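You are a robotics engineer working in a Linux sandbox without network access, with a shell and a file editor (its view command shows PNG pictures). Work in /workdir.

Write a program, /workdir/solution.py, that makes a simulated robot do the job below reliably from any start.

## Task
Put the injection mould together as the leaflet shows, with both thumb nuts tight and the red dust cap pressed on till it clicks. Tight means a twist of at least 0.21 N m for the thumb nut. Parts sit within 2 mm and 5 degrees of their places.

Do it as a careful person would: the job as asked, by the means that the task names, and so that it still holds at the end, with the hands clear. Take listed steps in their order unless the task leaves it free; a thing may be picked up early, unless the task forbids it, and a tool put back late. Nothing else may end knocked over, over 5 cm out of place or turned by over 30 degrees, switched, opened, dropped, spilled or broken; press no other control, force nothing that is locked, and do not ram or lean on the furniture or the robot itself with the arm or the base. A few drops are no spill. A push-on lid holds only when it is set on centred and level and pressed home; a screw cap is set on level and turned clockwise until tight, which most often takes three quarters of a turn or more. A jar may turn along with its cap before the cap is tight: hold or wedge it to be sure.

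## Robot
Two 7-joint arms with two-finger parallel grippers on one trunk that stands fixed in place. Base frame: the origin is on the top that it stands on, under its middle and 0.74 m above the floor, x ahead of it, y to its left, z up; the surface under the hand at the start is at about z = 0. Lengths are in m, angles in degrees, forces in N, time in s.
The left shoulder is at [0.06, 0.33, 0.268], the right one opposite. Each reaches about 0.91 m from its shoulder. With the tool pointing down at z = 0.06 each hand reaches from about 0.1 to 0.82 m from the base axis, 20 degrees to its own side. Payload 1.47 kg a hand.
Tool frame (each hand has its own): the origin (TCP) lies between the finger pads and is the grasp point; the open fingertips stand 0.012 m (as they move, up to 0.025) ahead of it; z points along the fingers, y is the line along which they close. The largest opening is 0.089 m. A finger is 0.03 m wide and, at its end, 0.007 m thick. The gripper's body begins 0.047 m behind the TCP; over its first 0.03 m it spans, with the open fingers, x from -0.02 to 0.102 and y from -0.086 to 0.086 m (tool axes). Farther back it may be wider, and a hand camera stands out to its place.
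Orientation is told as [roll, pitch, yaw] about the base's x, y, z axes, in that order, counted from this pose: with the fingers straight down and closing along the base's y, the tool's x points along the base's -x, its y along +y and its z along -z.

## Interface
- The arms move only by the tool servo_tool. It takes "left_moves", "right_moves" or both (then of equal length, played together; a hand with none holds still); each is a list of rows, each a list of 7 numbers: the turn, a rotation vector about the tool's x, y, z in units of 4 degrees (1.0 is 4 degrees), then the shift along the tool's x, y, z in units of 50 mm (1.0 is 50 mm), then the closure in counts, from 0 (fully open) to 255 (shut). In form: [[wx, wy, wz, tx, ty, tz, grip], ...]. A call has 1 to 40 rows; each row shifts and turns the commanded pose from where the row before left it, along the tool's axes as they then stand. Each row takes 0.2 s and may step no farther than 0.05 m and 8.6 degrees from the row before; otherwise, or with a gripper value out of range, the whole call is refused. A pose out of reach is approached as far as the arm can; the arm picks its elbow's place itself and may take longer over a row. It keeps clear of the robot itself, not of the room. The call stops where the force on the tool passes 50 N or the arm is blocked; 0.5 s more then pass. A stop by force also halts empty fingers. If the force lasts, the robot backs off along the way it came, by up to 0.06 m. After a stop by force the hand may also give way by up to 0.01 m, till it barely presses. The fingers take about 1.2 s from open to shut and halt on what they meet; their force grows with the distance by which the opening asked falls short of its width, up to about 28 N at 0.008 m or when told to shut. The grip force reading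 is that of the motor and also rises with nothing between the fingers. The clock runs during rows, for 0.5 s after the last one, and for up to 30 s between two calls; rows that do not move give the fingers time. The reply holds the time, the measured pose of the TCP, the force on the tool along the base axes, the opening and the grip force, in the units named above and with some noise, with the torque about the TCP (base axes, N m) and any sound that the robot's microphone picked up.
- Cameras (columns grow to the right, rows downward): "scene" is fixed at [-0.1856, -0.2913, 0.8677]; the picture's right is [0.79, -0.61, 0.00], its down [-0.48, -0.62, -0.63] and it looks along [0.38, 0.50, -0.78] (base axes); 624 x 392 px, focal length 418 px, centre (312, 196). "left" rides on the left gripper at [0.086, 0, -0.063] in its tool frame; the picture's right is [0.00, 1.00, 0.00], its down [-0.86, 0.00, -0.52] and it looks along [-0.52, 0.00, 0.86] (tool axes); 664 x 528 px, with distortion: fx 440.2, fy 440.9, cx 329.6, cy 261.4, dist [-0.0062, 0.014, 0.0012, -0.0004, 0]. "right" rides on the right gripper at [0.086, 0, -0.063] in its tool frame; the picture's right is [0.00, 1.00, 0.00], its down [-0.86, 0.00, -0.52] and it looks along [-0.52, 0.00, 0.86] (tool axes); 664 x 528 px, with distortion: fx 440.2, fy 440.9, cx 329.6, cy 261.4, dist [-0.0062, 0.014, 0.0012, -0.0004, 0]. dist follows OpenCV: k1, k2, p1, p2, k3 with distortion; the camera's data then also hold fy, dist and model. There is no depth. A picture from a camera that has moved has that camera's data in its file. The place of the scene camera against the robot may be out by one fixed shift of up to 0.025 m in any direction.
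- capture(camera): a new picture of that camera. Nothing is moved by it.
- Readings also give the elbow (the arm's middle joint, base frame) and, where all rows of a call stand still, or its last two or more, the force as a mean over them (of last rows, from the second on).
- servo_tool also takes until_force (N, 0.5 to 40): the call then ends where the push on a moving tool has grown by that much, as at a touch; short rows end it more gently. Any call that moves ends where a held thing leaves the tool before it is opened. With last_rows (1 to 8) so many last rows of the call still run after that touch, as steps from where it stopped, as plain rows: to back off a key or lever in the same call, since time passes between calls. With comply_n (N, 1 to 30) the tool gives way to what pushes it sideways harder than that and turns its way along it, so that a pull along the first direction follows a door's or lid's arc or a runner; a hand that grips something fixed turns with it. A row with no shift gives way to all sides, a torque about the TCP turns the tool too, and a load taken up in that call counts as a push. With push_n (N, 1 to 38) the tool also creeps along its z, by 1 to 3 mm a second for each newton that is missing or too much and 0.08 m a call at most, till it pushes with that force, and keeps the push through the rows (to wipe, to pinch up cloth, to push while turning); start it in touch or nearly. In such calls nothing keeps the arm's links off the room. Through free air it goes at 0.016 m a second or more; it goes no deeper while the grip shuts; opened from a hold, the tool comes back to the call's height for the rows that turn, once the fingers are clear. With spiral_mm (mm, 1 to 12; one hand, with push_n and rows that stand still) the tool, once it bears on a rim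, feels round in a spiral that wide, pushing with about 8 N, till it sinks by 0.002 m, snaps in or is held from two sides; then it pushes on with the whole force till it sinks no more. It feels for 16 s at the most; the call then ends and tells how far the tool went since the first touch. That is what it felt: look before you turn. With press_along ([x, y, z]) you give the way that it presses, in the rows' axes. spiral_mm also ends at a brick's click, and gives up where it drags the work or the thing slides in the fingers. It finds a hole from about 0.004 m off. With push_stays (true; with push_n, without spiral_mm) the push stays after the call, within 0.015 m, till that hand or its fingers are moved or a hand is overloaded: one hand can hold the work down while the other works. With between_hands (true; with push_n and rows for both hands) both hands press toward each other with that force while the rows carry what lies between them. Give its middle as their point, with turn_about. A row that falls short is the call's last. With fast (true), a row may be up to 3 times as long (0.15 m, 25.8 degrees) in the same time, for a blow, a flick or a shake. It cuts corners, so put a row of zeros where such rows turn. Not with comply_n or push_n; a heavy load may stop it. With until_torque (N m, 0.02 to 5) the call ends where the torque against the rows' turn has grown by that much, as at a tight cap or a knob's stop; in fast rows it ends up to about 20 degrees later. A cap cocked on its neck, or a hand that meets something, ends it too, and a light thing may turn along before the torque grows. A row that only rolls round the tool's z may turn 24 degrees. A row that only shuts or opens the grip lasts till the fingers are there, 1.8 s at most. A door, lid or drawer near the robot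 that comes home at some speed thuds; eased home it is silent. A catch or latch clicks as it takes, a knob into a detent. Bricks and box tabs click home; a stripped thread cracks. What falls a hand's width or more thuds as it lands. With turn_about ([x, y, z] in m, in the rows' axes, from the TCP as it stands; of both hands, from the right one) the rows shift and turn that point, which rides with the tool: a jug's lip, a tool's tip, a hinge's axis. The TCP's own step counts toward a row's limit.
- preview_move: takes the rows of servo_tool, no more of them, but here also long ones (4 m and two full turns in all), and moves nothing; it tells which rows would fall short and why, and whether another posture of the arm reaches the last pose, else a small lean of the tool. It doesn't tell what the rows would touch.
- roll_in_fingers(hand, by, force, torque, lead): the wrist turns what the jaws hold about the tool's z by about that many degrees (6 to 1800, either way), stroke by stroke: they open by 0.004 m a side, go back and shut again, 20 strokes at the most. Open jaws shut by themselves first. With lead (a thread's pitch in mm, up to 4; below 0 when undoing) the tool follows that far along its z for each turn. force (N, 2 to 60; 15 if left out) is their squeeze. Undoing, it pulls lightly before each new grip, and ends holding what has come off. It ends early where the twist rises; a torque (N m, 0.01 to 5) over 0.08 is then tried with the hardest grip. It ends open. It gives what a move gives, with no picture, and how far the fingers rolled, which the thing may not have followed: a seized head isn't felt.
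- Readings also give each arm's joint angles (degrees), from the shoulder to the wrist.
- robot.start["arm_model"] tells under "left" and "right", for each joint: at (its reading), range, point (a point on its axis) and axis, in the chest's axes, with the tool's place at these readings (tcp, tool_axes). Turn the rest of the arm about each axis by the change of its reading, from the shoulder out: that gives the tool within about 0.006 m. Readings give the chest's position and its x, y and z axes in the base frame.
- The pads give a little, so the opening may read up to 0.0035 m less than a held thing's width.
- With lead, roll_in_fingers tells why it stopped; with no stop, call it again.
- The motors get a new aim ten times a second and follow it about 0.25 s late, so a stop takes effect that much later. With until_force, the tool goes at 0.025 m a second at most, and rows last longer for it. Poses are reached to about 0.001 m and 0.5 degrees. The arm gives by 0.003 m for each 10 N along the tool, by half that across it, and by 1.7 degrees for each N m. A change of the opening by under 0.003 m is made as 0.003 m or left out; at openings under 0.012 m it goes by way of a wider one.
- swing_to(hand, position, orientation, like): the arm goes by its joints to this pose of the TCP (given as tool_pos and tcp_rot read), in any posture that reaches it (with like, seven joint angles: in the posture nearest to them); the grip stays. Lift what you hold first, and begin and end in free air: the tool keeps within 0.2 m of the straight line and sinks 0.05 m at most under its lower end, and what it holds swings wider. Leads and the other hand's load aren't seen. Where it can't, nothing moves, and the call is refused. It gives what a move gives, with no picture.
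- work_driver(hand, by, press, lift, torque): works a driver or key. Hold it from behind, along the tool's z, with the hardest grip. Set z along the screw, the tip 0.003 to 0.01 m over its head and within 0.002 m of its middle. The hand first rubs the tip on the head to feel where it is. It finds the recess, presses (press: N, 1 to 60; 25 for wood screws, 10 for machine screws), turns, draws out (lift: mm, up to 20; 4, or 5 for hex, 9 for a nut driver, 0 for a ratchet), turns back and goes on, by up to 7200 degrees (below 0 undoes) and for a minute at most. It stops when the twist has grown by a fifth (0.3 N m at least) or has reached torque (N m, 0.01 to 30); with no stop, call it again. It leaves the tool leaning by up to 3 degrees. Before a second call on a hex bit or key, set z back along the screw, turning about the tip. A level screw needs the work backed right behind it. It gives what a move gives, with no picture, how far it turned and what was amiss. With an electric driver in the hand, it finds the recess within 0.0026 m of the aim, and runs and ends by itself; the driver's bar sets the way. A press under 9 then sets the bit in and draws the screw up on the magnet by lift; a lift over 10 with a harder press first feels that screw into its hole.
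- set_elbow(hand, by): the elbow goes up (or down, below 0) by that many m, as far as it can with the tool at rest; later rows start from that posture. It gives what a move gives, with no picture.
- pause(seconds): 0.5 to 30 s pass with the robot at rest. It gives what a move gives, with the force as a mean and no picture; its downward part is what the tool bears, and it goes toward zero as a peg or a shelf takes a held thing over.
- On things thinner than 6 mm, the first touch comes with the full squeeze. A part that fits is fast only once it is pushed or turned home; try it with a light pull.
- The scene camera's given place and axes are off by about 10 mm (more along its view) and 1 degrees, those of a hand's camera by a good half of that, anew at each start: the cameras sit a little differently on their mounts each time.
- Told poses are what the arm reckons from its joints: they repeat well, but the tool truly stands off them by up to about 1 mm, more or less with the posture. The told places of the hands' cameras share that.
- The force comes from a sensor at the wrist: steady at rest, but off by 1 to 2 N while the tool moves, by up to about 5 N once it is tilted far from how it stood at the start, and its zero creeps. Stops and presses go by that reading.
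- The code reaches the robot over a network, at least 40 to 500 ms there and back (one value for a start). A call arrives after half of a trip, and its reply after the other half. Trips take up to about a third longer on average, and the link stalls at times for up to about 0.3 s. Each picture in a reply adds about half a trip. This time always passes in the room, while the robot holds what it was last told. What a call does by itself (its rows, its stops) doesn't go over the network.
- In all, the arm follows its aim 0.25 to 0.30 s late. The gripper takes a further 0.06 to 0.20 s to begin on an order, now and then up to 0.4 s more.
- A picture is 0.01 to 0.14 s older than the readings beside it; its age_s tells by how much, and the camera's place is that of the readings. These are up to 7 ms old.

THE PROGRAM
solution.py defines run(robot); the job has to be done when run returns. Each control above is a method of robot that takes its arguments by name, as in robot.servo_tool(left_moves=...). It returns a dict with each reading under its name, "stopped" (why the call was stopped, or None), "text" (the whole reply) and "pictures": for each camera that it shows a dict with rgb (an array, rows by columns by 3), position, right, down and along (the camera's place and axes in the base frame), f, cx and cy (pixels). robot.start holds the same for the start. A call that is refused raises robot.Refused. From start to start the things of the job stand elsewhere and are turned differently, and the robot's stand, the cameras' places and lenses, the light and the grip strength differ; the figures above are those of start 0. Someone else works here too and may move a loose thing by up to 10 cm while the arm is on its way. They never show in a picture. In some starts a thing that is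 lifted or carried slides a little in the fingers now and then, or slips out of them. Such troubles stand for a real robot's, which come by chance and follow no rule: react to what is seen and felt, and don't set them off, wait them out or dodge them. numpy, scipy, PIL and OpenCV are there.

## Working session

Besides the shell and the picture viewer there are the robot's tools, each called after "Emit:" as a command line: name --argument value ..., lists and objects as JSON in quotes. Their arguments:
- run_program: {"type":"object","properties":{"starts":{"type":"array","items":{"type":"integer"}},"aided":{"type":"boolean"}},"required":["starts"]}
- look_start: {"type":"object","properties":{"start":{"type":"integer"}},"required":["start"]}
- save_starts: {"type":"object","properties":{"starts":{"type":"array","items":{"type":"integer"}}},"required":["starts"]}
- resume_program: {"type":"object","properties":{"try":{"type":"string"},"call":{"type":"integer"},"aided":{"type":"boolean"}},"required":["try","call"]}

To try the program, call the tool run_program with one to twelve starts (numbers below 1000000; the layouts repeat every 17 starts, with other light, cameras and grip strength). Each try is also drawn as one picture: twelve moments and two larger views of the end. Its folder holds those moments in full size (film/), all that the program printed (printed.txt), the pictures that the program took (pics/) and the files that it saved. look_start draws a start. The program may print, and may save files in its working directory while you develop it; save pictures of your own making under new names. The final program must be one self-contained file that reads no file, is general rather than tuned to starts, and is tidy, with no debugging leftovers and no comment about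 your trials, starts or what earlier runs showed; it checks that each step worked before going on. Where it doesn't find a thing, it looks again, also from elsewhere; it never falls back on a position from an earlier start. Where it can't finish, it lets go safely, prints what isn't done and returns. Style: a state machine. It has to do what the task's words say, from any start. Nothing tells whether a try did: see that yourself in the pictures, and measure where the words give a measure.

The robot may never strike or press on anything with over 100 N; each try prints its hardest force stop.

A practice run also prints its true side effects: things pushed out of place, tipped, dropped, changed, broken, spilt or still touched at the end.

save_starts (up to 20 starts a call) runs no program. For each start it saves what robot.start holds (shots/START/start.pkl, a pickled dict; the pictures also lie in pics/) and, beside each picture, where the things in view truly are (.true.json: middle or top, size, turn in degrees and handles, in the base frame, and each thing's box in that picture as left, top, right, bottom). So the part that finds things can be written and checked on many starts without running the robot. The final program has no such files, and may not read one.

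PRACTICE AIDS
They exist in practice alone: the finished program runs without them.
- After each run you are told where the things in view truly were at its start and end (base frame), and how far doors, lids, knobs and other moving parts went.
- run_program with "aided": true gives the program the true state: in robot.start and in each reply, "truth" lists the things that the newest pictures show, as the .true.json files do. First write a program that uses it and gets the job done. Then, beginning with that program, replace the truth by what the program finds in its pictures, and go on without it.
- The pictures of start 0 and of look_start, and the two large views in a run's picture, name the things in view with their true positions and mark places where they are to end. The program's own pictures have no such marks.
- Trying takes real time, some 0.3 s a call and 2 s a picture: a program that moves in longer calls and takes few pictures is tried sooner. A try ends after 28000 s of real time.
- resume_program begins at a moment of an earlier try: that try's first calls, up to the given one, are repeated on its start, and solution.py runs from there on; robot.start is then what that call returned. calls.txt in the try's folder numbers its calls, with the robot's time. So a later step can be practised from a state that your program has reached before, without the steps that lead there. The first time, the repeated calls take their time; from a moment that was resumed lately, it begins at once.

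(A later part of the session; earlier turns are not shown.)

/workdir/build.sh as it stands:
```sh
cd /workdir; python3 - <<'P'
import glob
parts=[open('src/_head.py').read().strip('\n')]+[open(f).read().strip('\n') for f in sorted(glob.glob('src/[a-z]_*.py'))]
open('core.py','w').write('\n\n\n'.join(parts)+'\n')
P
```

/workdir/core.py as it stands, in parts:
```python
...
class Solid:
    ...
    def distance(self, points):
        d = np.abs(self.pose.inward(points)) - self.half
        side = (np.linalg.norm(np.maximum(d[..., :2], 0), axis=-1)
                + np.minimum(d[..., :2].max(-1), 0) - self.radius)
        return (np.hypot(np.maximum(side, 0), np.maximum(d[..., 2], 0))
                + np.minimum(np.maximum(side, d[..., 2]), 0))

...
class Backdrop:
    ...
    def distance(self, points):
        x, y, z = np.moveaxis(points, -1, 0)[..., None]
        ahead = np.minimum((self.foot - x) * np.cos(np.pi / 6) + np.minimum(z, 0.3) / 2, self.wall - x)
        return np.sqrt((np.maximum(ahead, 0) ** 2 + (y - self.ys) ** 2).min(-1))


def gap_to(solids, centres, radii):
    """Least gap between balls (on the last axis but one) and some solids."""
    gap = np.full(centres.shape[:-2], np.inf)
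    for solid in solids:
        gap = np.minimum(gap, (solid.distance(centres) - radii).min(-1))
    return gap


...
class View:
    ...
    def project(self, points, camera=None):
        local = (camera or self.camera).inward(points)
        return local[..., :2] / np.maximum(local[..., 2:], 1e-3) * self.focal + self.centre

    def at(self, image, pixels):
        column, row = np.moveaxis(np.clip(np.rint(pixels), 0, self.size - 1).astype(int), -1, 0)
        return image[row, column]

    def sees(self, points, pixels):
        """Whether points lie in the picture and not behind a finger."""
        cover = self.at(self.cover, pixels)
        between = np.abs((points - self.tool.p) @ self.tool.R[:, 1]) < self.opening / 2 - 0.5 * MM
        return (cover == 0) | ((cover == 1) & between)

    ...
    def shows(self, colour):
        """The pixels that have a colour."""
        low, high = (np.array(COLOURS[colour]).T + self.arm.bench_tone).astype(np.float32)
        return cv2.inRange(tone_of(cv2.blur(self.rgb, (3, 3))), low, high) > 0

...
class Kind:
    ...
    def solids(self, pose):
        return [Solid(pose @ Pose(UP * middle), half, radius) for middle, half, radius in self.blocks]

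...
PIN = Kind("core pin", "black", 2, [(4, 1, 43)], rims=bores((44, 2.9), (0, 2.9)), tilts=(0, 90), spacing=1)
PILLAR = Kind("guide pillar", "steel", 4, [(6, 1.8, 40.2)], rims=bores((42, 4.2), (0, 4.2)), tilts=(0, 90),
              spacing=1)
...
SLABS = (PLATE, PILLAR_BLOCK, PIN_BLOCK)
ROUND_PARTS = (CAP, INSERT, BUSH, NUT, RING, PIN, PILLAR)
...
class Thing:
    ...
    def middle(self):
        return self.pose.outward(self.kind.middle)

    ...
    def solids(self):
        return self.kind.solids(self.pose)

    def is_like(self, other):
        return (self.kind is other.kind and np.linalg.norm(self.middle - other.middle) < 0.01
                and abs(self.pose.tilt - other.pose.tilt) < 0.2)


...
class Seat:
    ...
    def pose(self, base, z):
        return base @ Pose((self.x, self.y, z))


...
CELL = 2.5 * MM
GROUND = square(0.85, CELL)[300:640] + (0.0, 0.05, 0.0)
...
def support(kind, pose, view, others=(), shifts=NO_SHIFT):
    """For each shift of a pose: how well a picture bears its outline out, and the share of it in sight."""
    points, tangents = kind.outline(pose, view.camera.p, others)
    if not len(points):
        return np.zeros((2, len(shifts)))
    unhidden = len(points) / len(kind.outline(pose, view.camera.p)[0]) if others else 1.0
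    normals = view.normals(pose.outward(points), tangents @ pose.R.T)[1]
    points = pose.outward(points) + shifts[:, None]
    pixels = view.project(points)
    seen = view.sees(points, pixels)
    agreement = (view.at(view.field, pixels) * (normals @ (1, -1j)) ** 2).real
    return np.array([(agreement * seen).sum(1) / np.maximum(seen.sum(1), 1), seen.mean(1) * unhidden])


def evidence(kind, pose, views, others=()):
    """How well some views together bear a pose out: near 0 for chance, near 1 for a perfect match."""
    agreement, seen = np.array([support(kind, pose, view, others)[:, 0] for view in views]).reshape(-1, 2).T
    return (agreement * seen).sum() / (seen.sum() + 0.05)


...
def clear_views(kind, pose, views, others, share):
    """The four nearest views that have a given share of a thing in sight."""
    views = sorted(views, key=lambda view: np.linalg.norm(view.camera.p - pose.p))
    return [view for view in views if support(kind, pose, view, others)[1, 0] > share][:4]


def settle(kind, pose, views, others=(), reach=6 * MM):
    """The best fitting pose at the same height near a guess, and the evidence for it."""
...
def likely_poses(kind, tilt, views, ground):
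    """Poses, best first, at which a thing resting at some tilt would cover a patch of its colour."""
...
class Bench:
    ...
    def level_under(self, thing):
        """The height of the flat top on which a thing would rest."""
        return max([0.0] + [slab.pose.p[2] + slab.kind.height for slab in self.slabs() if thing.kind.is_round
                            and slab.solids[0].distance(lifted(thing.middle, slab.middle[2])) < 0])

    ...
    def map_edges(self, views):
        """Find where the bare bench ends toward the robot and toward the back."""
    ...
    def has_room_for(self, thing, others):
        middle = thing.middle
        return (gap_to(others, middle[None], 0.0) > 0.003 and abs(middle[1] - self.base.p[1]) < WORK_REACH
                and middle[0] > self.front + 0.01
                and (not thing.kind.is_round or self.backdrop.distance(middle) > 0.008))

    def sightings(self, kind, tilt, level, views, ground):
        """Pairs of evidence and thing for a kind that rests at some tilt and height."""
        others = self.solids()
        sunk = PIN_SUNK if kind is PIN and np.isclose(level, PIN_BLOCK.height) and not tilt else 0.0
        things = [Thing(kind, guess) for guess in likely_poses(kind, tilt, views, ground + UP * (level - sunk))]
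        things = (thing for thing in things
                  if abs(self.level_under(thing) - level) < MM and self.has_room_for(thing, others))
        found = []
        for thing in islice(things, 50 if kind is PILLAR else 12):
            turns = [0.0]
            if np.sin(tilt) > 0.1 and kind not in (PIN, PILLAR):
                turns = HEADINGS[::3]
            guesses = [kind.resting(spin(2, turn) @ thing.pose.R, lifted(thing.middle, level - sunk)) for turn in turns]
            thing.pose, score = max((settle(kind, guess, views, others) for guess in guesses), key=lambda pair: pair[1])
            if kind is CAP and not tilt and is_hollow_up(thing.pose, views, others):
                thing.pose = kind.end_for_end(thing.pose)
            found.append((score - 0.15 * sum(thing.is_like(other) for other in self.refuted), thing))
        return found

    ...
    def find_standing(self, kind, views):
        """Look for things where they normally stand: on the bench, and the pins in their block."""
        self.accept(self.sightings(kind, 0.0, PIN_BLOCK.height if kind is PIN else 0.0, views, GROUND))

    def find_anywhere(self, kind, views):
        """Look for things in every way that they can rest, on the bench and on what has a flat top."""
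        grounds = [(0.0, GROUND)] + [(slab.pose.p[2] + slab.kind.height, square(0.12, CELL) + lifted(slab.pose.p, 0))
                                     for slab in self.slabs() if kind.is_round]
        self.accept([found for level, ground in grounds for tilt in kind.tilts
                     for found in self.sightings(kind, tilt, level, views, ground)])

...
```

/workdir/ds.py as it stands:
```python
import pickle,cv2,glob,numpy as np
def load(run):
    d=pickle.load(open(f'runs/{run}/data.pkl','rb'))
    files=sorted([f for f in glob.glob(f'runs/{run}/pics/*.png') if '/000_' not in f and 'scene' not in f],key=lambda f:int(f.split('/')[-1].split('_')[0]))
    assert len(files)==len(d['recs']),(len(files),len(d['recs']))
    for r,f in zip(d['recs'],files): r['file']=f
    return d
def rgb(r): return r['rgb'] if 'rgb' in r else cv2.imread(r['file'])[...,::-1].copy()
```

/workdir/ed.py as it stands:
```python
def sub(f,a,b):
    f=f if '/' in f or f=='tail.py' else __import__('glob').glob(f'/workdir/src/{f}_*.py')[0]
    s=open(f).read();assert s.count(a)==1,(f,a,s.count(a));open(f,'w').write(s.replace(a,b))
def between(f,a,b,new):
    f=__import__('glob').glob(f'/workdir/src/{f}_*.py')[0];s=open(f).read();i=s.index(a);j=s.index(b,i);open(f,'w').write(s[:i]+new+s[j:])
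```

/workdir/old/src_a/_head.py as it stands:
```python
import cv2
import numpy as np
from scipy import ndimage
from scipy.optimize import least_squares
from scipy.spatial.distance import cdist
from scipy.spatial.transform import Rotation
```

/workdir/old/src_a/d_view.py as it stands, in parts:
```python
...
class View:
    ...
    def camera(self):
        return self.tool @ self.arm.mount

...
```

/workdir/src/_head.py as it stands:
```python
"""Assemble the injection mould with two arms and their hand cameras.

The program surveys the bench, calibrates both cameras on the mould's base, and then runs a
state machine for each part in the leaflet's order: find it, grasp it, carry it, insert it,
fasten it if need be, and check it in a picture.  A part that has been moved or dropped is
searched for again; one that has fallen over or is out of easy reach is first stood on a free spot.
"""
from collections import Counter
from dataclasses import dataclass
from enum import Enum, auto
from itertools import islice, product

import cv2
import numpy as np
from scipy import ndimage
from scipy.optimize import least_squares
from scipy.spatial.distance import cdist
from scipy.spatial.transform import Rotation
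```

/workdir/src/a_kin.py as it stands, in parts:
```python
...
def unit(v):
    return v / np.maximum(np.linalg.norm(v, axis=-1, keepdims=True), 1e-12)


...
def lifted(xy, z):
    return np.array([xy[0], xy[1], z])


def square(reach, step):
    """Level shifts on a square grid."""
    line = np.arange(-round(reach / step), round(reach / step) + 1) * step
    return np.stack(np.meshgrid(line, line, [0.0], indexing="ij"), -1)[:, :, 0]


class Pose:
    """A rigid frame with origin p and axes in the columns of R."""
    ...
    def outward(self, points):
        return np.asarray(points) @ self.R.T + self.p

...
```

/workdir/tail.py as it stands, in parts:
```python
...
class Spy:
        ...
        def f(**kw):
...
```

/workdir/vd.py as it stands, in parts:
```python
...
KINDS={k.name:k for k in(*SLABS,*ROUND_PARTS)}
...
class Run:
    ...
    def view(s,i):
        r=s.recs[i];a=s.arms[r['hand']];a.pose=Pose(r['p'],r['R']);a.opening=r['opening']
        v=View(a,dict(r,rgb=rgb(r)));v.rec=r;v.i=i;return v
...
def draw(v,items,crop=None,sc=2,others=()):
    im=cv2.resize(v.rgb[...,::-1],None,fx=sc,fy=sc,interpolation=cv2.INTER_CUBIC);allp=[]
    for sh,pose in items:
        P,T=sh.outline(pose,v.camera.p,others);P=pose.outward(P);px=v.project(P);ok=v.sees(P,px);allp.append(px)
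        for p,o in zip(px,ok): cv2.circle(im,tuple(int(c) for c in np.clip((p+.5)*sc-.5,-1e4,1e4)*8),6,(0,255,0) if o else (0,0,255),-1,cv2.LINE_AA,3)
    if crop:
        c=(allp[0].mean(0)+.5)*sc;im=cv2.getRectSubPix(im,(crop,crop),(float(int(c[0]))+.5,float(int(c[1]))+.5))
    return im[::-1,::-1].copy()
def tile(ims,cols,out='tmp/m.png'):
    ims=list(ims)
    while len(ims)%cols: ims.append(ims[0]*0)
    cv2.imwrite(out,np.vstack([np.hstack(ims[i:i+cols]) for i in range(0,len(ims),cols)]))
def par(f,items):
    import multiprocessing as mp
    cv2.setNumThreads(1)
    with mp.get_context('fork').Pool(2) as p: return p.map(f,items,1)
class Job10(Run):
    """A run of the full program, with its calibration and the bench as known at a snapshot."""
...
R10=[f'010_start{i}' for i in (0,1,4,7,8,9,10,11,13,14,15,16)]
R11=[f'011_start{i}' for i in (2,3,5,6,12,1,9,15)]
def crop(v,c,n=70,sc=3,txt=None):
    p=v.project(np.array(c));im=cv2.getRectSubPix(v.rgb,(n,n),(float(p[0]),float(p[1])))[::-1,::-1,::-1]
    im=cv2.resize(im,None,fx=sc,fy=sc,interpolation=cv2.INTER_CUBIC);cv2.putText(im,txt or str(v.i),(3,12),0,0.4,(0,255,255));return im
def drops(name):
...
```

```bash
cat /tmp/bash_jobs.1000/286369d5a74a/stdout /tmp/bash_jobs.1000/286369d5a74a/stderr | cut -c1-170
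```

```text
e bush 12:50 t90 false 0.43 cpu 7  0.66 rival 0.13 e1 | 0.63 e1 | 0.63 e1	 || false 0.41  0.78 rival 0.13 e1 | 0.81 e1 | 0.77 e1
e bush 15:44 t90 false 0.04 cpu 3  0.74 rival 0.32 e1 | 0.78 e1 | 0.84 e0	 || false 0.06  0.79 rival 0.34 e1 | 0.80 e1 | 0.84 e0
e bush 1:49 t90 false 0.11 cpu 5  0.68 rival 0.11 e0 | 0.76 e0 | 0.70 e0	 || false 0.14  0.78 rival 0.13 e0 | 0.82 e0 | 0.79 e0
e bush 2:49 t90 false 0.32 cpu 4  0.64 rival 0.18 e0 | 0.70 e1 | 0.56 e1	 || false 0.34  0.72 rival 0.18 e0 | 0.83 e1 | 0.69 e1
e bush 3:49 t90 false 0.36 cpu 6  0.66 rival 0.00 e1 | 0.64 e1 | 0.64 e1	 || false 0.40  0.76 rival 0.00 e1 | 0.79 e1 | 0.80 e1
e bush 5:46 t90 false 0.18 cpu 6  0.67 rival 0.14 e1 | 0.61 e2 | 0.69 e1	 || false 0.28  0.77 rival 0.15 e1 | 0.74 e2 | 0.80 e1
e bush 6:38 t90 false 0.44 cpu 5  0.72 rival 0.30 e0 | 0.67 e1 | 0.59 e0	 || false 0.46  0.77 rival 0.32 e0 | 0.81 e1 | 0.77 e0
e bush 9:50 t90 false 0.39 cpu 8  0.71 rival 0.26 e1 | 0.67 e1 | 0.76 e1	 || false 0.45  0.78 rival 0.29 e1 | 0.78 e1 | 0.78 e1
insert 15:36 t114 false 0.00 cpu 8  0.78 rival 0.37 e2 | 0.87 e2 | 0.83 e2	 || false 0.00  0.82 rival 0.42 e2 | 0.86 e2 | 0.82 e2
insert 2:41 t114 false 0.09 cpu 6  0.66 rival 0.40 e2 | 0.78 e1 | 0.70 e2	 || false 0.10  0.75 rival 0.42 e2 | 0.77 e1 | 0.77 e2
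mb nut 12:58 t0 false 0.51 cpu 9  0.92 rival 0.63 e1 | 0.87 e1 | 0.88 e0	 || false 0.51  0.92 rival 0.61 e1 | 0.86 e1 | 0.88 e0
mb nut 12:66 t90 false 0.00 cpu 6  0.68 rival 0.51 e1 | 0.71 e1 | 0.71 e1	 || false 0.00  0.79 rival 0.53 e1 | 0.84 e1 | 0.82 e1
mb nut 15:50 t180 false 0.58 cpu 15  0.79 rival 0.71 e2 | 0.78 e1 | 0.77 e1	 || false 0.55  0.82 rival 0.69 e2 | 0.80 e1 | 0.78 e1
mb nut 15:58 t90 false 0.39 cpu 6  0.65 rival 0.55 e1 | 0.75 e2 | 0.69 e1	 || false 0.37  0.71 rival 0.54 e1 | 0.78 e2 | 0.71 e1
mb nut 1:58 t180 false 0.40 cpu 8  0.81 rival 0.71 e1 | 0.80 e0 | 0.81 e0	 || false 0.50  0.85 rival 0.69 e1 | 0.84 e0 | 0.83 e0
mb nut 2:56 t180 false 0.44 cpu 6  0.74 rival 0.56 e1 | 0.75 e1	 || false 0.45  0.77 rival 0.56 e1 | 0.77 e1
mb nut 2:63 t180 false 0.59 cpu 6  0.80 rival 0.72 e1 | 0.76 e1 | 0.74 e1	 || false 0.58  0.82 rival 0.70 e1 | 0.77 e1 | 0.76 e1
mb nut 3:57 t180 false 0.55 cpu 6  0.81 rival 0.69 e1 | 0.79 e1 | 0.76 e1	 || false 0.57  0.83 rival 0.60 e1 | 0.79 e1 | 0.80 e1
mb nut 5:54 t90 false 0.55 cpu 11  0.68 rival 0.54 e2 | 0.71 e2 | 0.66 e2	 || false 0.56  0.80 rival 0.53 e2 | 0.82 e2 | 0.82 e2
mb nut 5:62 t90 false 0.31 cpu 6  0.63 rival 0.56 e1 | 0.57 e1 | 0.69 e1	 || false 0.33  0.70 rival 0.55 e1 | 0.68 e1 | 0.70 e1
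mb nut 6:46 t180 false 0.49 cpu 9  0.81 rival 0.69 e1 | 0.73 e1 | 0.69 e1	 || false 0.46  0.83 rival 0.67 e1 | 0.74 e1 | 0.71 e1
mb nut 9:58 t90 false 0.50 cpu 8  0.63 rival 0.52 e2 | 0.68 e1 | 0.70 e2	 || false 0.52  0.71 rival 0.50 e2 | 0.80 e1 | 0.79 e2
mb nut 9:66 t180 false 0.58 cpu 11  0.80 rival 0.73 e1 | 0.78 e1 | 0.74 e1	 || false 0.59  0.84 rival 0.72 e1 | 0.80 e1 | 0.76 e1
pillar 12:106 t90 false 0.45 cpu 6  0.60 rival 0.00 e1 | 0.58 e1 | 0.62 e1	 || false 0.46  0.69 rival 0.00 e1 | 0.77 e1 | 0.68 e1
pillar 12:98 t90 false 0.59 cpu 9 MISSED [ 0.45 -0.26  0.01]	 || false 0.76 MISSED [ 0.45 -0.26  0.01]
pillar 15:89 t90 false 0.21 cpu 4  0.53 rival 0.12 e0 | 0.54 e0 | 0.63 e1	 || false 0.20  0.56 rival 0.11 e1 | 0.58 e0 | 0.72 e1
pillar 15:96 t90 false 0.71 cpu 8 MISSED [ 0.42 -0.12  0.01]	 || false 0.81 MISSED [ 0.42 -0.12  0.01]
pillar 1:89 t90 false 0.65 cpu 10 MISSED [ 0.45 -0.1   0.01]	 || false 0.73 MISSED [ 0.45 -0.1   0.01]
pillar 1:97 t0 false 0.62 cpu 7  0.67 rival 0.00 e1 | 0.78 e1 | 0.78 e1	 || false 0.59  0.69 rival 0.00 e1 | 0.73 e1 | 0.78 e1
pillar 2:101 t90 false 0.79 cpu 7 MISSED [ 0.45 -0.05  0.01]	 || false 0.79 MISSED [ 0.45 -0.05  0.01]
pillar 2:93 t90 false 0.40 cpu 7  0.57 rival 0.00 e1 | 0.60 e1 | 0.59 e2	 || false 0.46  0.69 rival 0.00 e1 | 0.65 e1 | 0.77 e1
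pillar 3:90 t90 false 0.40 cpu 7  0.63 rival 0.00 e1 | 0.65 e1 | 0.58 e1	 || false 0.42  0.73 rival 0.00 e1 | 0.75 e1 | 0.67 e1
pillar 5:101 t90 false 0.45 cpu 6 MISSED [0.57 0.27 0.01]	 || false 0.42 MISSED [0.57 0.27 0.01]
pillar 5:94 t90 false 0.40 cpu 6  0.48 rival 0.00 e3 | 0.49 e3 | 0.47 e3	 || false 0.42  0.69 rival 0.00 e1 | 0.75 e1 | 0.71 e1
pillar 6:78 t90 false 0.56 cpu 10 MISSED [ 0.47 -0.16  0.01]	 || false 0.69  0.73 rival 0.09 e1 | 0.67 e1 | 0.80 e0
pillar 6:86 t90 false 0.51 cpu 5  0.51 rival 0.00 e2 | 0.61 e1 | 0.60 e1	 || false 0.48  0.61 rival 0.00 e2 | 0.71 e1 | 0.66 e1
pillar 9:100 t90 false 0.76 cpu 8 MISSED [0.34 0.03 0.01]	 || false 0.84 MISSED [0.34 0.03 0.01]
pillar 9:92 t90 false 0.79 cpu 9 MISSED [ 0.41 -0.25  0.01]	 || false 0.86 MISSED [ 0.41 -0.25  0.01]
re pin 12:82 t90 false 0.39 cpu 6  0.74 rival 0.00 e1 | 0.73 e0 | 0.88 e2	 || false 0.44  0.85 rival 0.00 e1 | 0.87 e0 | 0.88 e2
re pin 12:90 t90 false 0.48 cpu 6  0.75 rival 0.00 e0 | 0.79 e0 | 0.77 e1	 || false 0.44  0.86 rival 0.00 e0 | 0.82 e0 | 0.78 e1
re pin 15:73 t90 false 0.37 cpu 4  0.77 rival 0.00 e2 | 0.70 e1 | 0.74 e4	 || false 0.38  0.87 rival 0.00 e2 | 0.86 e1 | 0.86 e1
re pin 15:81 t0 false 0.53 cpu 4 MISSED [0.4  0.16 0.02]	 || false 0.46 MISSED [0.4  0.16 0.02]
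re pin 1:74 t0 false 0.39 cpu 4 MISSED [ 0.55 -0.25  0.02]	 || false 0.46 MISSED [ 0.55 -0.25  0.02]
re pin 1:81 t90 false 0.40 cpu 5  0.69 rival 0.00 e1 | 0.70 e1 | 0.68 e1	 || false 0.47  0.78 rival 0.00 e1 | 0.73 e1 | 0.71 e1
re pin 2:79 t90 false 0.68 cpu 6  0.74 rival 0.00 e0 | 0.68 e0 | 0.74 e1	 || false 0.67  0.85 rival 0.00 e0 | 0.85 e0 | 0.86 e1
re pin 2:87 t90 false 0.41 cpu 3  0.73 rival 0.13 e0 | 0.73 e1 | 0.71 e1	 || false 0.47  0.85 rival 0.15 e0 | 0.85 e1 | 0.85 e1
re pin 3:74 t90 false 0.37 cpu 8  0.75 rival 0.00 e1 | 0.72 e1 | 0.68 e1	 || false 0.23  0.86 rival 0.00 e1 | 0.80 e1 | 0.85 e1
re pin 3:82 t90 false 0.28 cpu 7  0.75 rival 0.00 e1 | 0.76 e1 | 0.79 e1	 || false 0.31  0.86 rival 0.00 e1 | 0.84 e1 | 0.81 e1
re pin 5:78 t90 false 0.48 cpu 7  0.76 rival 0.00 e1 | 0.74 e1 | 0.74 e0	 || false 0.55  0.85 rival 0.00 e1 | 0.83 e1 | 0.83 e0
re pin 5:86 t90 false 0.53 cpu 6  0.76 rival 0.00 e0 | 0.72 e0 | 0.72 e1	 || false 0.54  0.86 rival 0.00 e0 | 0.86 e0 | 0.86 e1
re pin 6:63 t90 false 0.54 cpu 5  0.74 rival 0.00 e0 | 0.79 e1 | 0.65 e3	 || false 0.60  0.83 rival 0.00 e0 | 0.81 e1 | 0.81 e4
re pin 6:71 t90 false 0.47 cpu 4  0.75 rival 0.00 e2 | 0.75 e1 | 0.73 e1	 || false 0.46  0.84 rival 0.00 e2 | 0.83 e1 | 0.86 e1
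re pin 9:76 t90 false 0.47 cpu 5  0.71 rival 0.08 e1 | 0.73 e1 | 0.66 e1	 || false 0.79  0.81 rival 0.11 e1 | 0.80 e1 | 0.81 e1
re pin 9:84 t90 false 0.06 cpu 4  0.76 rival 0.00 e1 | 0.76 e1 | 0.75 e1	 || false 0.16  0.86 rival 0.00 e1 | 0.83 e1 | 0.83 e1
st cap 12:26 t180 false 0.00 cpu 4  0.92 rival 0.36 e1 | 0.92 e1 | 0.87 e2	 || false 0.00  0.92 rival 0.42 e1 | 0.91 e1 | 0.87 e2
st cap 15:26 t0 false 0.00 cpu 4  0.95 rival 0.27 e1 | 0.93 e1 | 0.91 e1	 || false 0.00  0.95 rival 0.30 e1 | 0.93 e1 | 0.91 e1
st cap 1:25 t180 false 0.00 cpu 4  0.94 rival 0.27 e1 | 0.92 e1 | 0.92 e1	 || false 0.00  0.94 rival 0.35 e1 | 0.92 e1 | 0.92 e1
st cap 2:25 t90 false 0.00 cpu 4  0.79 rival 0.46 e1 | 0.70 e1 | 0.68 e1	 || false 0.00  0.90 rival 0.45 e1 | 0.89 e1 | 0.86 e1
st cap 3:26 t0 false 0.00 cpu 4  0.94 rival 0.30 e1 | 0.91 e1 | 0.92 e1	 || false 0.00  0.94 rival 0.34 e1 | 0.91 e1 | 0.92 e1
st cap 5:26 t0 false 0.00 cpu 3  0.91 rival 0.53 e1 | 0.92 e1 | 0.90 e1	 || false 0.00  0.91 rival 0.55 e1 | 0.91 e1 | 0.90 e1
st cap 9:26 t0 false 0.00 cpu 4  0.93 rival 0.29 e0 | 0.93 e0 | 0.88 e0	 || false 0.00  0.93 rival 0.33 e0 | 0.93 e0 | 0.87 e0
```

```bash
cd /workdir && python3 - <<'E'
from ed import *
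between('f','    normals = view.normals(pose.outward(points), tangents @ pose.R.T)[1]\n    points = pose.outward(points) + shifts','def evidence(','''    points, tangents = pose.outward(points), tangents @ pose.R.T
    normals = view.normals(points, tangents)[1]
    weights = 1 - (tangents * unit(points - view.camera.p)).sum(1) ** 2
    points = points + shifts[:, None]
    pixels = view.project(points)
    seen = view.sees(points, pixels)
    agreement = (view.at(view.field, pixels) * (normals @ (1, -1j)) ** 2).real
    return np.array([(agreement * seen) @ weights / np.maximum(seen @ weights, 1), seen.mean(1) * unhidden])


''')
sub('g','50 if kind is PILLAR else 12','50 if kind in (PIN, PILLAR) else 8')
E
sh build.sh
cat > t37.py <<'E'
from vd import *
def one(name):
    out=[]
    for r,b,t,far,near,mv in drops(name):
        k=KINDS[t['name']];c=np.array(t['centre']);t0=time.time()
        if k not in (PIN,PILLAR): continue
        vs=[r.view(i) for i in far];F=[];acc=b.accept;b.accept=lambda f:(F.extend(f),acc(f));n=len(b.loose)
        b.map_edges(vs+[r.view(i) for i in range(12)])
        b.find_anywhere(k,vs)
        same=[np.array(u['centre']) for j in far for u in r.recs[j]['truth'] if u['name']==k.name]
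        true=max([s for s,th in F if np.linalg.norm(th.middle-c)<0.006]+[0])
        if true==0: print('missed',name,far[0],k.name,c)
        for s,th in sorted([f for f in F if min(np.linalg.norm((f[1].middle-u)[:2]) for u in same)>0.03 and f[0]>0.55],key=lambda f:-f[0])[:2]:
            cv=clear_views(k,th.pose,vs,b.solids(th),0.25);im=draw(cv[0],[(k,th.pose)],200,2,b.solids(th))
            cv2.putText(im,f"{k.name[-3:]} {s:.2f} v{len(cv)} z{th.middle[2]*1e3:.0f} t{np.degrees(th.pose.tilt):.0f}",(3,12),0,0.45,(0,255,255));out.append(im)
    return out
tile(sum(par(one,R11),[]),7)
E
python3 t37.py
```

```text
multiprocessing.pool.RemoteTraceback: 
"""
Traceback (most recent call last):
  File "/workdir/t37.py", line 14, in one
    cv=clear_views(k,th.pose,vs,b.solids(th),0.25);im=draw(cv[0],[(k,th.pose)],200,2,b.solids(th))
                                                           ~~^^^
IndexError: list index out of range
"""

The above exception was the direct cause of the following exception:

Traceback (most recent call last):
  File "/workdir/t37.py", line 17, in <module>
    tile(sum(par(one,R11),[]),7)
             ~~~^^^^^^^^^
  File "/workdir/vd.py", line 41, in par
    with mp.get_context('fork').Pool(2) as p: return p.map(f,items,1)
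                                                     ~~~~~^^^^^^^^^^^
IndexError: list index out of range
```

View /workdir/tmp/m.png

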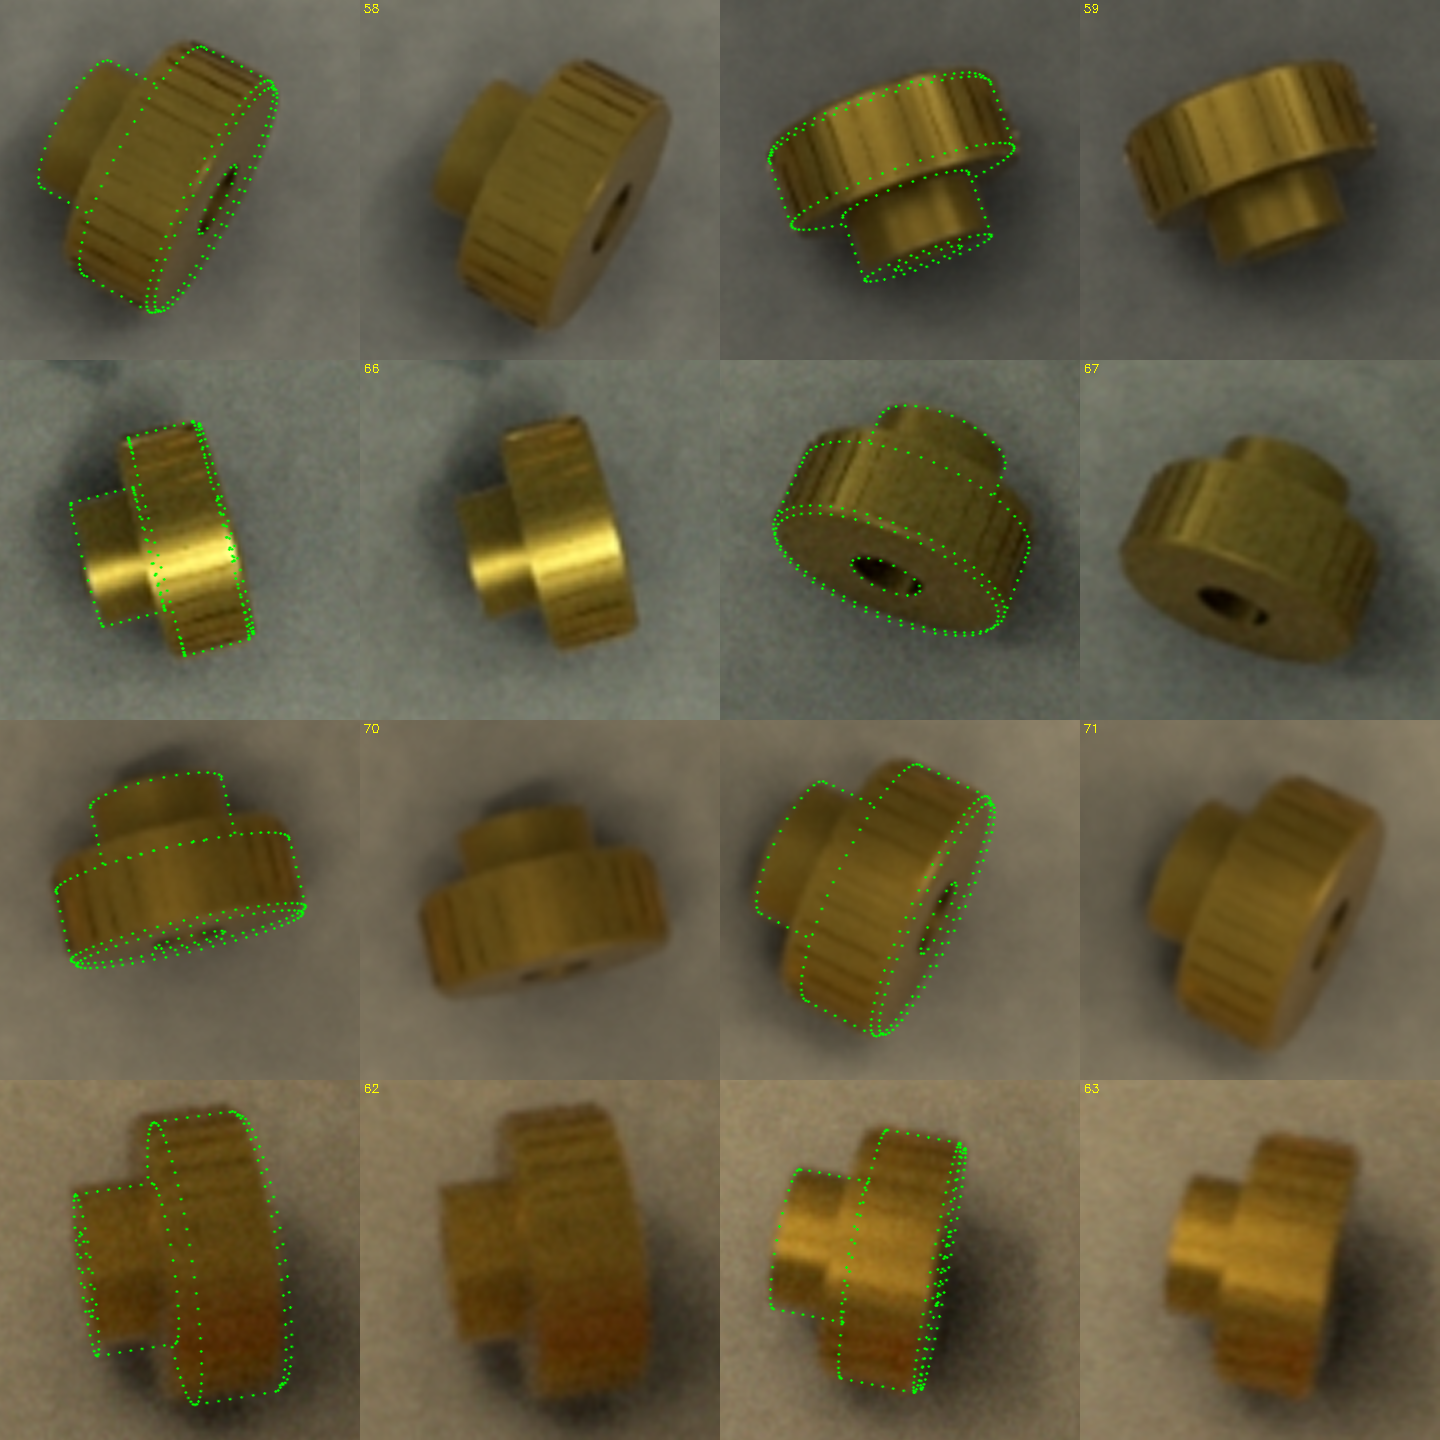

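```bash
cd /workdir && python3 - <<'E'
from ed import *
sub('g','''            found.append((score - 0.15 * sum(thing.is_like(other) for other in self.refuted), thing))
''','''            if len(clear_views(kind, thing.pose, views, others, 0.55)) > 1:
                found.append((score - 0.15 * sum(thing.is_like(other) for other in self.refuted), thing))
''')
E
sh build.sh; sed -i 's/f\[0\]>0.55/f[0]>0.48/' t37.py; time python3 t37.py
```

```text
missed 011_start5 101 guide pillar [0.57 0.27 0.01]Traceback (most recent call last):
  File "/workdir/t37.py", line 17, in <module>
    tile(sum(par(one,R11),[]),7)
    ~~~~^^^^^^^^^^^^^^^^^^^^^^^^
  File "/workdir/vd.py", line 37, in tile
    cv2.imwrite(out,np.vstack([np.hstack(ims[i:i+cols]) for i in range(0,len(ims),cols)]))
                    ~~~~~~~~~^^^^^^^^^^^^^^^^^^^^^^^^^^^^^^^^^^^^^^^^^^^^^^^^^^^^^^^^^^^^
    return _nx.concatenate(arrs, 0, dtype=dtype, casting=casting)
           ~~~~~~~~~~~~~~~^^^^^^^^^^^^^^^^^^^^^^^^^^^^^^^^^^^^^^^
ValueError: need at least one array to concatenate

real	2m29.370s
user	4m52.043s
sys	0m1.411s
```

```bash
cd /workdir && cat > t38.py <<'E'
from vd import *
for r,b,t,far,near,mv in drops('011_start5'):
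    if far[0]==101:
        c=np.array(t['centre']);vs=[r.view(i) for i in far];print([ (v.project(c),np.linalg.norm(v.camera.p-c)) for v in vs]);b.map_edges(vs+[r.view(i) for i in range(12)]);print(b.backdrop.distance(c))
def one(name):
    r=Job10(name);k=[i for i,s in enumerate(r.snaps) if s['state']=='TAKE_STOCK'][0];vs=[r.view(i) for i in range(r.snaps[k]['rec'])]
    b=Bench();b.base=Pose(*r.snaps[k]['base']);F=[];acc=b.accept;b.accept=lambda f:(F.extend(f),acc(f))
    for kind in SLABS: b.find_standing(kind,vs)
    b.map_edges(vs)
    for kind in ROUND_PARTS: b.find_standing(kind,vs)
    T={}
    for v in vs:
        for t in v.rec['truth']: T[t['name'],tuple(np.round(t['centre'],2))]=t
    line=name[4:]
    for kind in KINDS.values():
        cs=[np.array(t['centre']) for t in T.values() if t['name']==kind.name]
        d=lambda th:min(np.linalg.norm(th.middle-c) for c in cs)
        good=[s for s,th in F if th in b.loose and th.kind is kind and d(th)<0.005];bad=[s for s,th in F if th.kind is kind and d(th)>0.02]
        line+=f" {kind.name[-4:]} {min(good+[1])*100:.0f}/{max(bad+[0])*100:.0f}"+('' if len(good)==kind.count else f' MISS{kind.count-len(good)}')
    return line
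print('\n'.join(par(one,R10+R11)))
E
time python3 t38.py
```

```text
[(array([407.53, 161.25]), np.float64(0.2947457890388163)), (array([264.23, 279.52]), np.float64(0.33404819103366296)), (array([390.6 , 283.86]), np.float64(0.3363155863764964))]
0.15585348376795352
start0 late 92/18 lock 96/58 lock 96/40  cap 92/0 sert 71/8 bush 78/22  nut 89/44 ring 94/0  pin 74/0 llar 65/26
start1 late 91/27 lock 96/36 lock 96/48  cap 94/0 sert 74/20 bush 88/0  nut 87/42 ring 94/7  pin 80/23 llar 66/20
start4 late 91/20 lock 96/56 lock 94/45  cap 93/0 sert 74/6 bush 74/0  nut 87/0 ring 91/0  pin 75/13 llar 64/26
start7 late 89/29 lock 96/37 lock 89/47  cap 93/0 sert 77/10 bush 84/20  nut 83/25 ring 93/10  pin 75/17 llar 64/19
start8 late 92/17 lock 96/42 lock 94/38  cap 92/0 sert 76/9 bush 82/21  nut 91/24 ring 92/8  pin 70/0 llar 71/17
start9 late 96/36 lock 96/57 lock 95/43  cap 91/0 sert 74/8 bush 84/32  nut 86/21 ring 90/0  pin 70/0 llar 61/19
start10 late 92/24 lock 95/71 lock 93/40  cap 94/0 sert 71/9 bush 87/57  nut 89/25 ring 94/11  pin 79/0 llar 51/19
start11 late 85/14 lock 95/67 lock 93/49  cap 92/0 sert 75/15 bush 66/23  nut 79/31 ring 88/0  pin 72/0 llar 57/18
start13 late 91/19 lock 95/44 lock 95/56  cap 94/0 sert 70/11 bush 89/14  nut 90/43 ring 90/14  pin 81/4 llar 54/27
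start14 late 93/15 lock 94/29 lock 87/35  cap 92/0 sert 80/11 bush 81/23  nut 88/26 ring 94/18  pin 67/17 llar 59/29
start15 late 86/23 lock 96/49 lock 93/41  cap 91/0 sert 78/9 bush 88/28  nut 88/27 ring 93/0  pin 66/21 llar 64/23
start16 late 92/16 lock 93/60 lock 93/45  cap 92/0 sert 70/10 bush 73/42  nut 83/25 ring 93/12  pin 62/7 llar 48/21
start2 late 90/17 lock 96/56 lock 95/36  cap 95/0 sert 74/7 bush 88/0  nut 89/0 ring 95/0  pin 73/0 llar 65/13
start3 late 94/16 lock 96/55 lock 93/44  cap 93/0 sert 76/5 bush 87/49  nut 84/24 ring 94/17  pin 66/0 llar 59/17
start5 late 92/15 lock 96/46 lock 87/38  cap 92/0 sert 88/7 bush 92/31  nut 86/22 ring 95/12  pin 78/0 llar 64/26
start6 late 82/15 lock 96/50 lock 94/35  cap 90/0 sert 71/11 bush 82/25  nut 84/24 ring 93/14  pin 67/0 llar 60/30
start12 late 90/28 lock 95/67 lock 95/36  cap 94/0 sert 78/8 bush 78/38  nut 85/25 ring 94/13  pin 69/0 llar 63/26
start1 late 91/26 lock 96/65 lock 96/48  cap 94/0 sert 74/21 bush 87/9  nut 87/40 ring 95/8  pin 76/0 llar 67/28
start9 late 96/38 lock 96/57 lock 95/45  cap 90/0 sert 74/7 bush 82/32  nut 84/24 ring 89/0  pin 71/0 llar 58/20
start15 late 92/15 lock 95/53 lock 94/42  cap 91/0 sert 76/12 bush 90/24  nut 88/27 ring 93/0  pin 71/0 llar 61/18
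real	5m6.173s
user	9m55.437s
sys	0m5.051s
```

```bash
cd /workdir && cat > t38b.py <<'E'
from vd import *
for r,b,t,far,near,mv in drops('011_start5'):
    if far[0]==101:
        c=np.array(t['centre']);vs=[r.view(i) for i in far];G=square(0.05,CELL)+lifted(c,0)
        for p in likely_poses(PILLAR,np.pi/2,vs,G): print(p.outward(PILLAR.middle)-c,np.degrees(p.heading),settle(PILLAR,p,vs)[1],[support(PILLAR,p,v)[1] for v in vs])
        print(r.recs[101]['p'],r.recs[102]['p'])
        ims=[crop(v,c,70,3) for v in vs]
        for v in vs: v.rgb=np.repeat(v.shows('steel')[...,None],3,2).astype(np.uint8)*255;ims.append(crop(v,c,70,3))
        tile(ims,6)
E
python3 t38b.py
```

```text
[0. 0. 0.] 84.0 0.6217996634870254 [array([1.]), array([1.]), array([1.])]
[0.52 0.28 0.22] [0.52 0.17 0.22]
```

View /workdir/tmp/m.png

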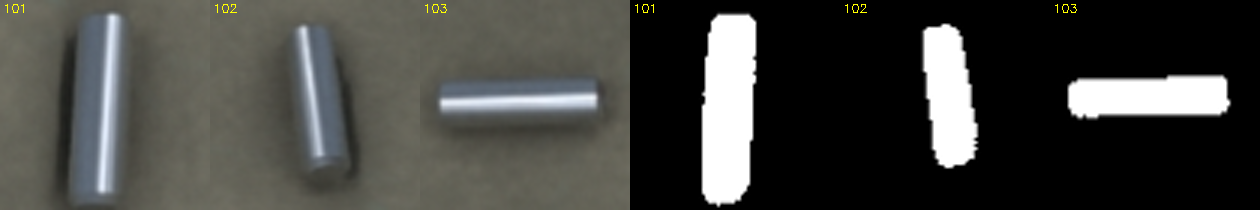

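```bash
cd /workdir && cat > t38b.py <<'E'
from vd import *
for r,b,t,far,near,mv in drops('011_start5'):
    if far[0]==101:
        c=np.array(t['centre']);vs=[r.view(i) for i in far];b.map_edges(vs+[r.view(i) for i in range(12)])
        for i,p in enumerate(likely_poses(PILLAR,np.pi/2,vs,GROUND)):
            th=Thing(PILLAR,p)
            if np.linalg.norm(th.middle-c)<0.02: print(i,th.middle-c,b.has_room_for(th,b.solids()),b.front,b.level_under(th),gap_to(b.solids(),th.middle[None],0.0),[(o.kind.name,o.middle) for o in b.loose if np.linalg.norm(o.middle-c)<0.1])
        print(t)
E
python3 t38b.py; grep DROPPED runs/011_start5/log.txt | tail -3
```

```text
0 [0. 0. 0.] False -0.0075 0.0 -0.0030845240525773183 [('core insert', array([0.6 , 0.2 , 0.02])), ('guide pillar', array([0.57, 0.27, 0.02]))]
{'name': 'guide pillar', 'centre': [0.571, 0.27, 0.006], 'size': [0.012, 0.012, 0.042], 'yaw': 2.0, 'tilt': 90, 'foot_top_z': [-0.002, 0.015]}
   DROPPED core pin [ 0.3 -0.3  0.1] [0.324, -0.234, 0.004] 90
   DROPPED guide pillar [0.6 0.3 0.1] [0.571, 0.27, 0.006] 90
   DROPPED guide pillar [0.5 0.2 0.1] [0.571, 0.27, 0.006] 90
```

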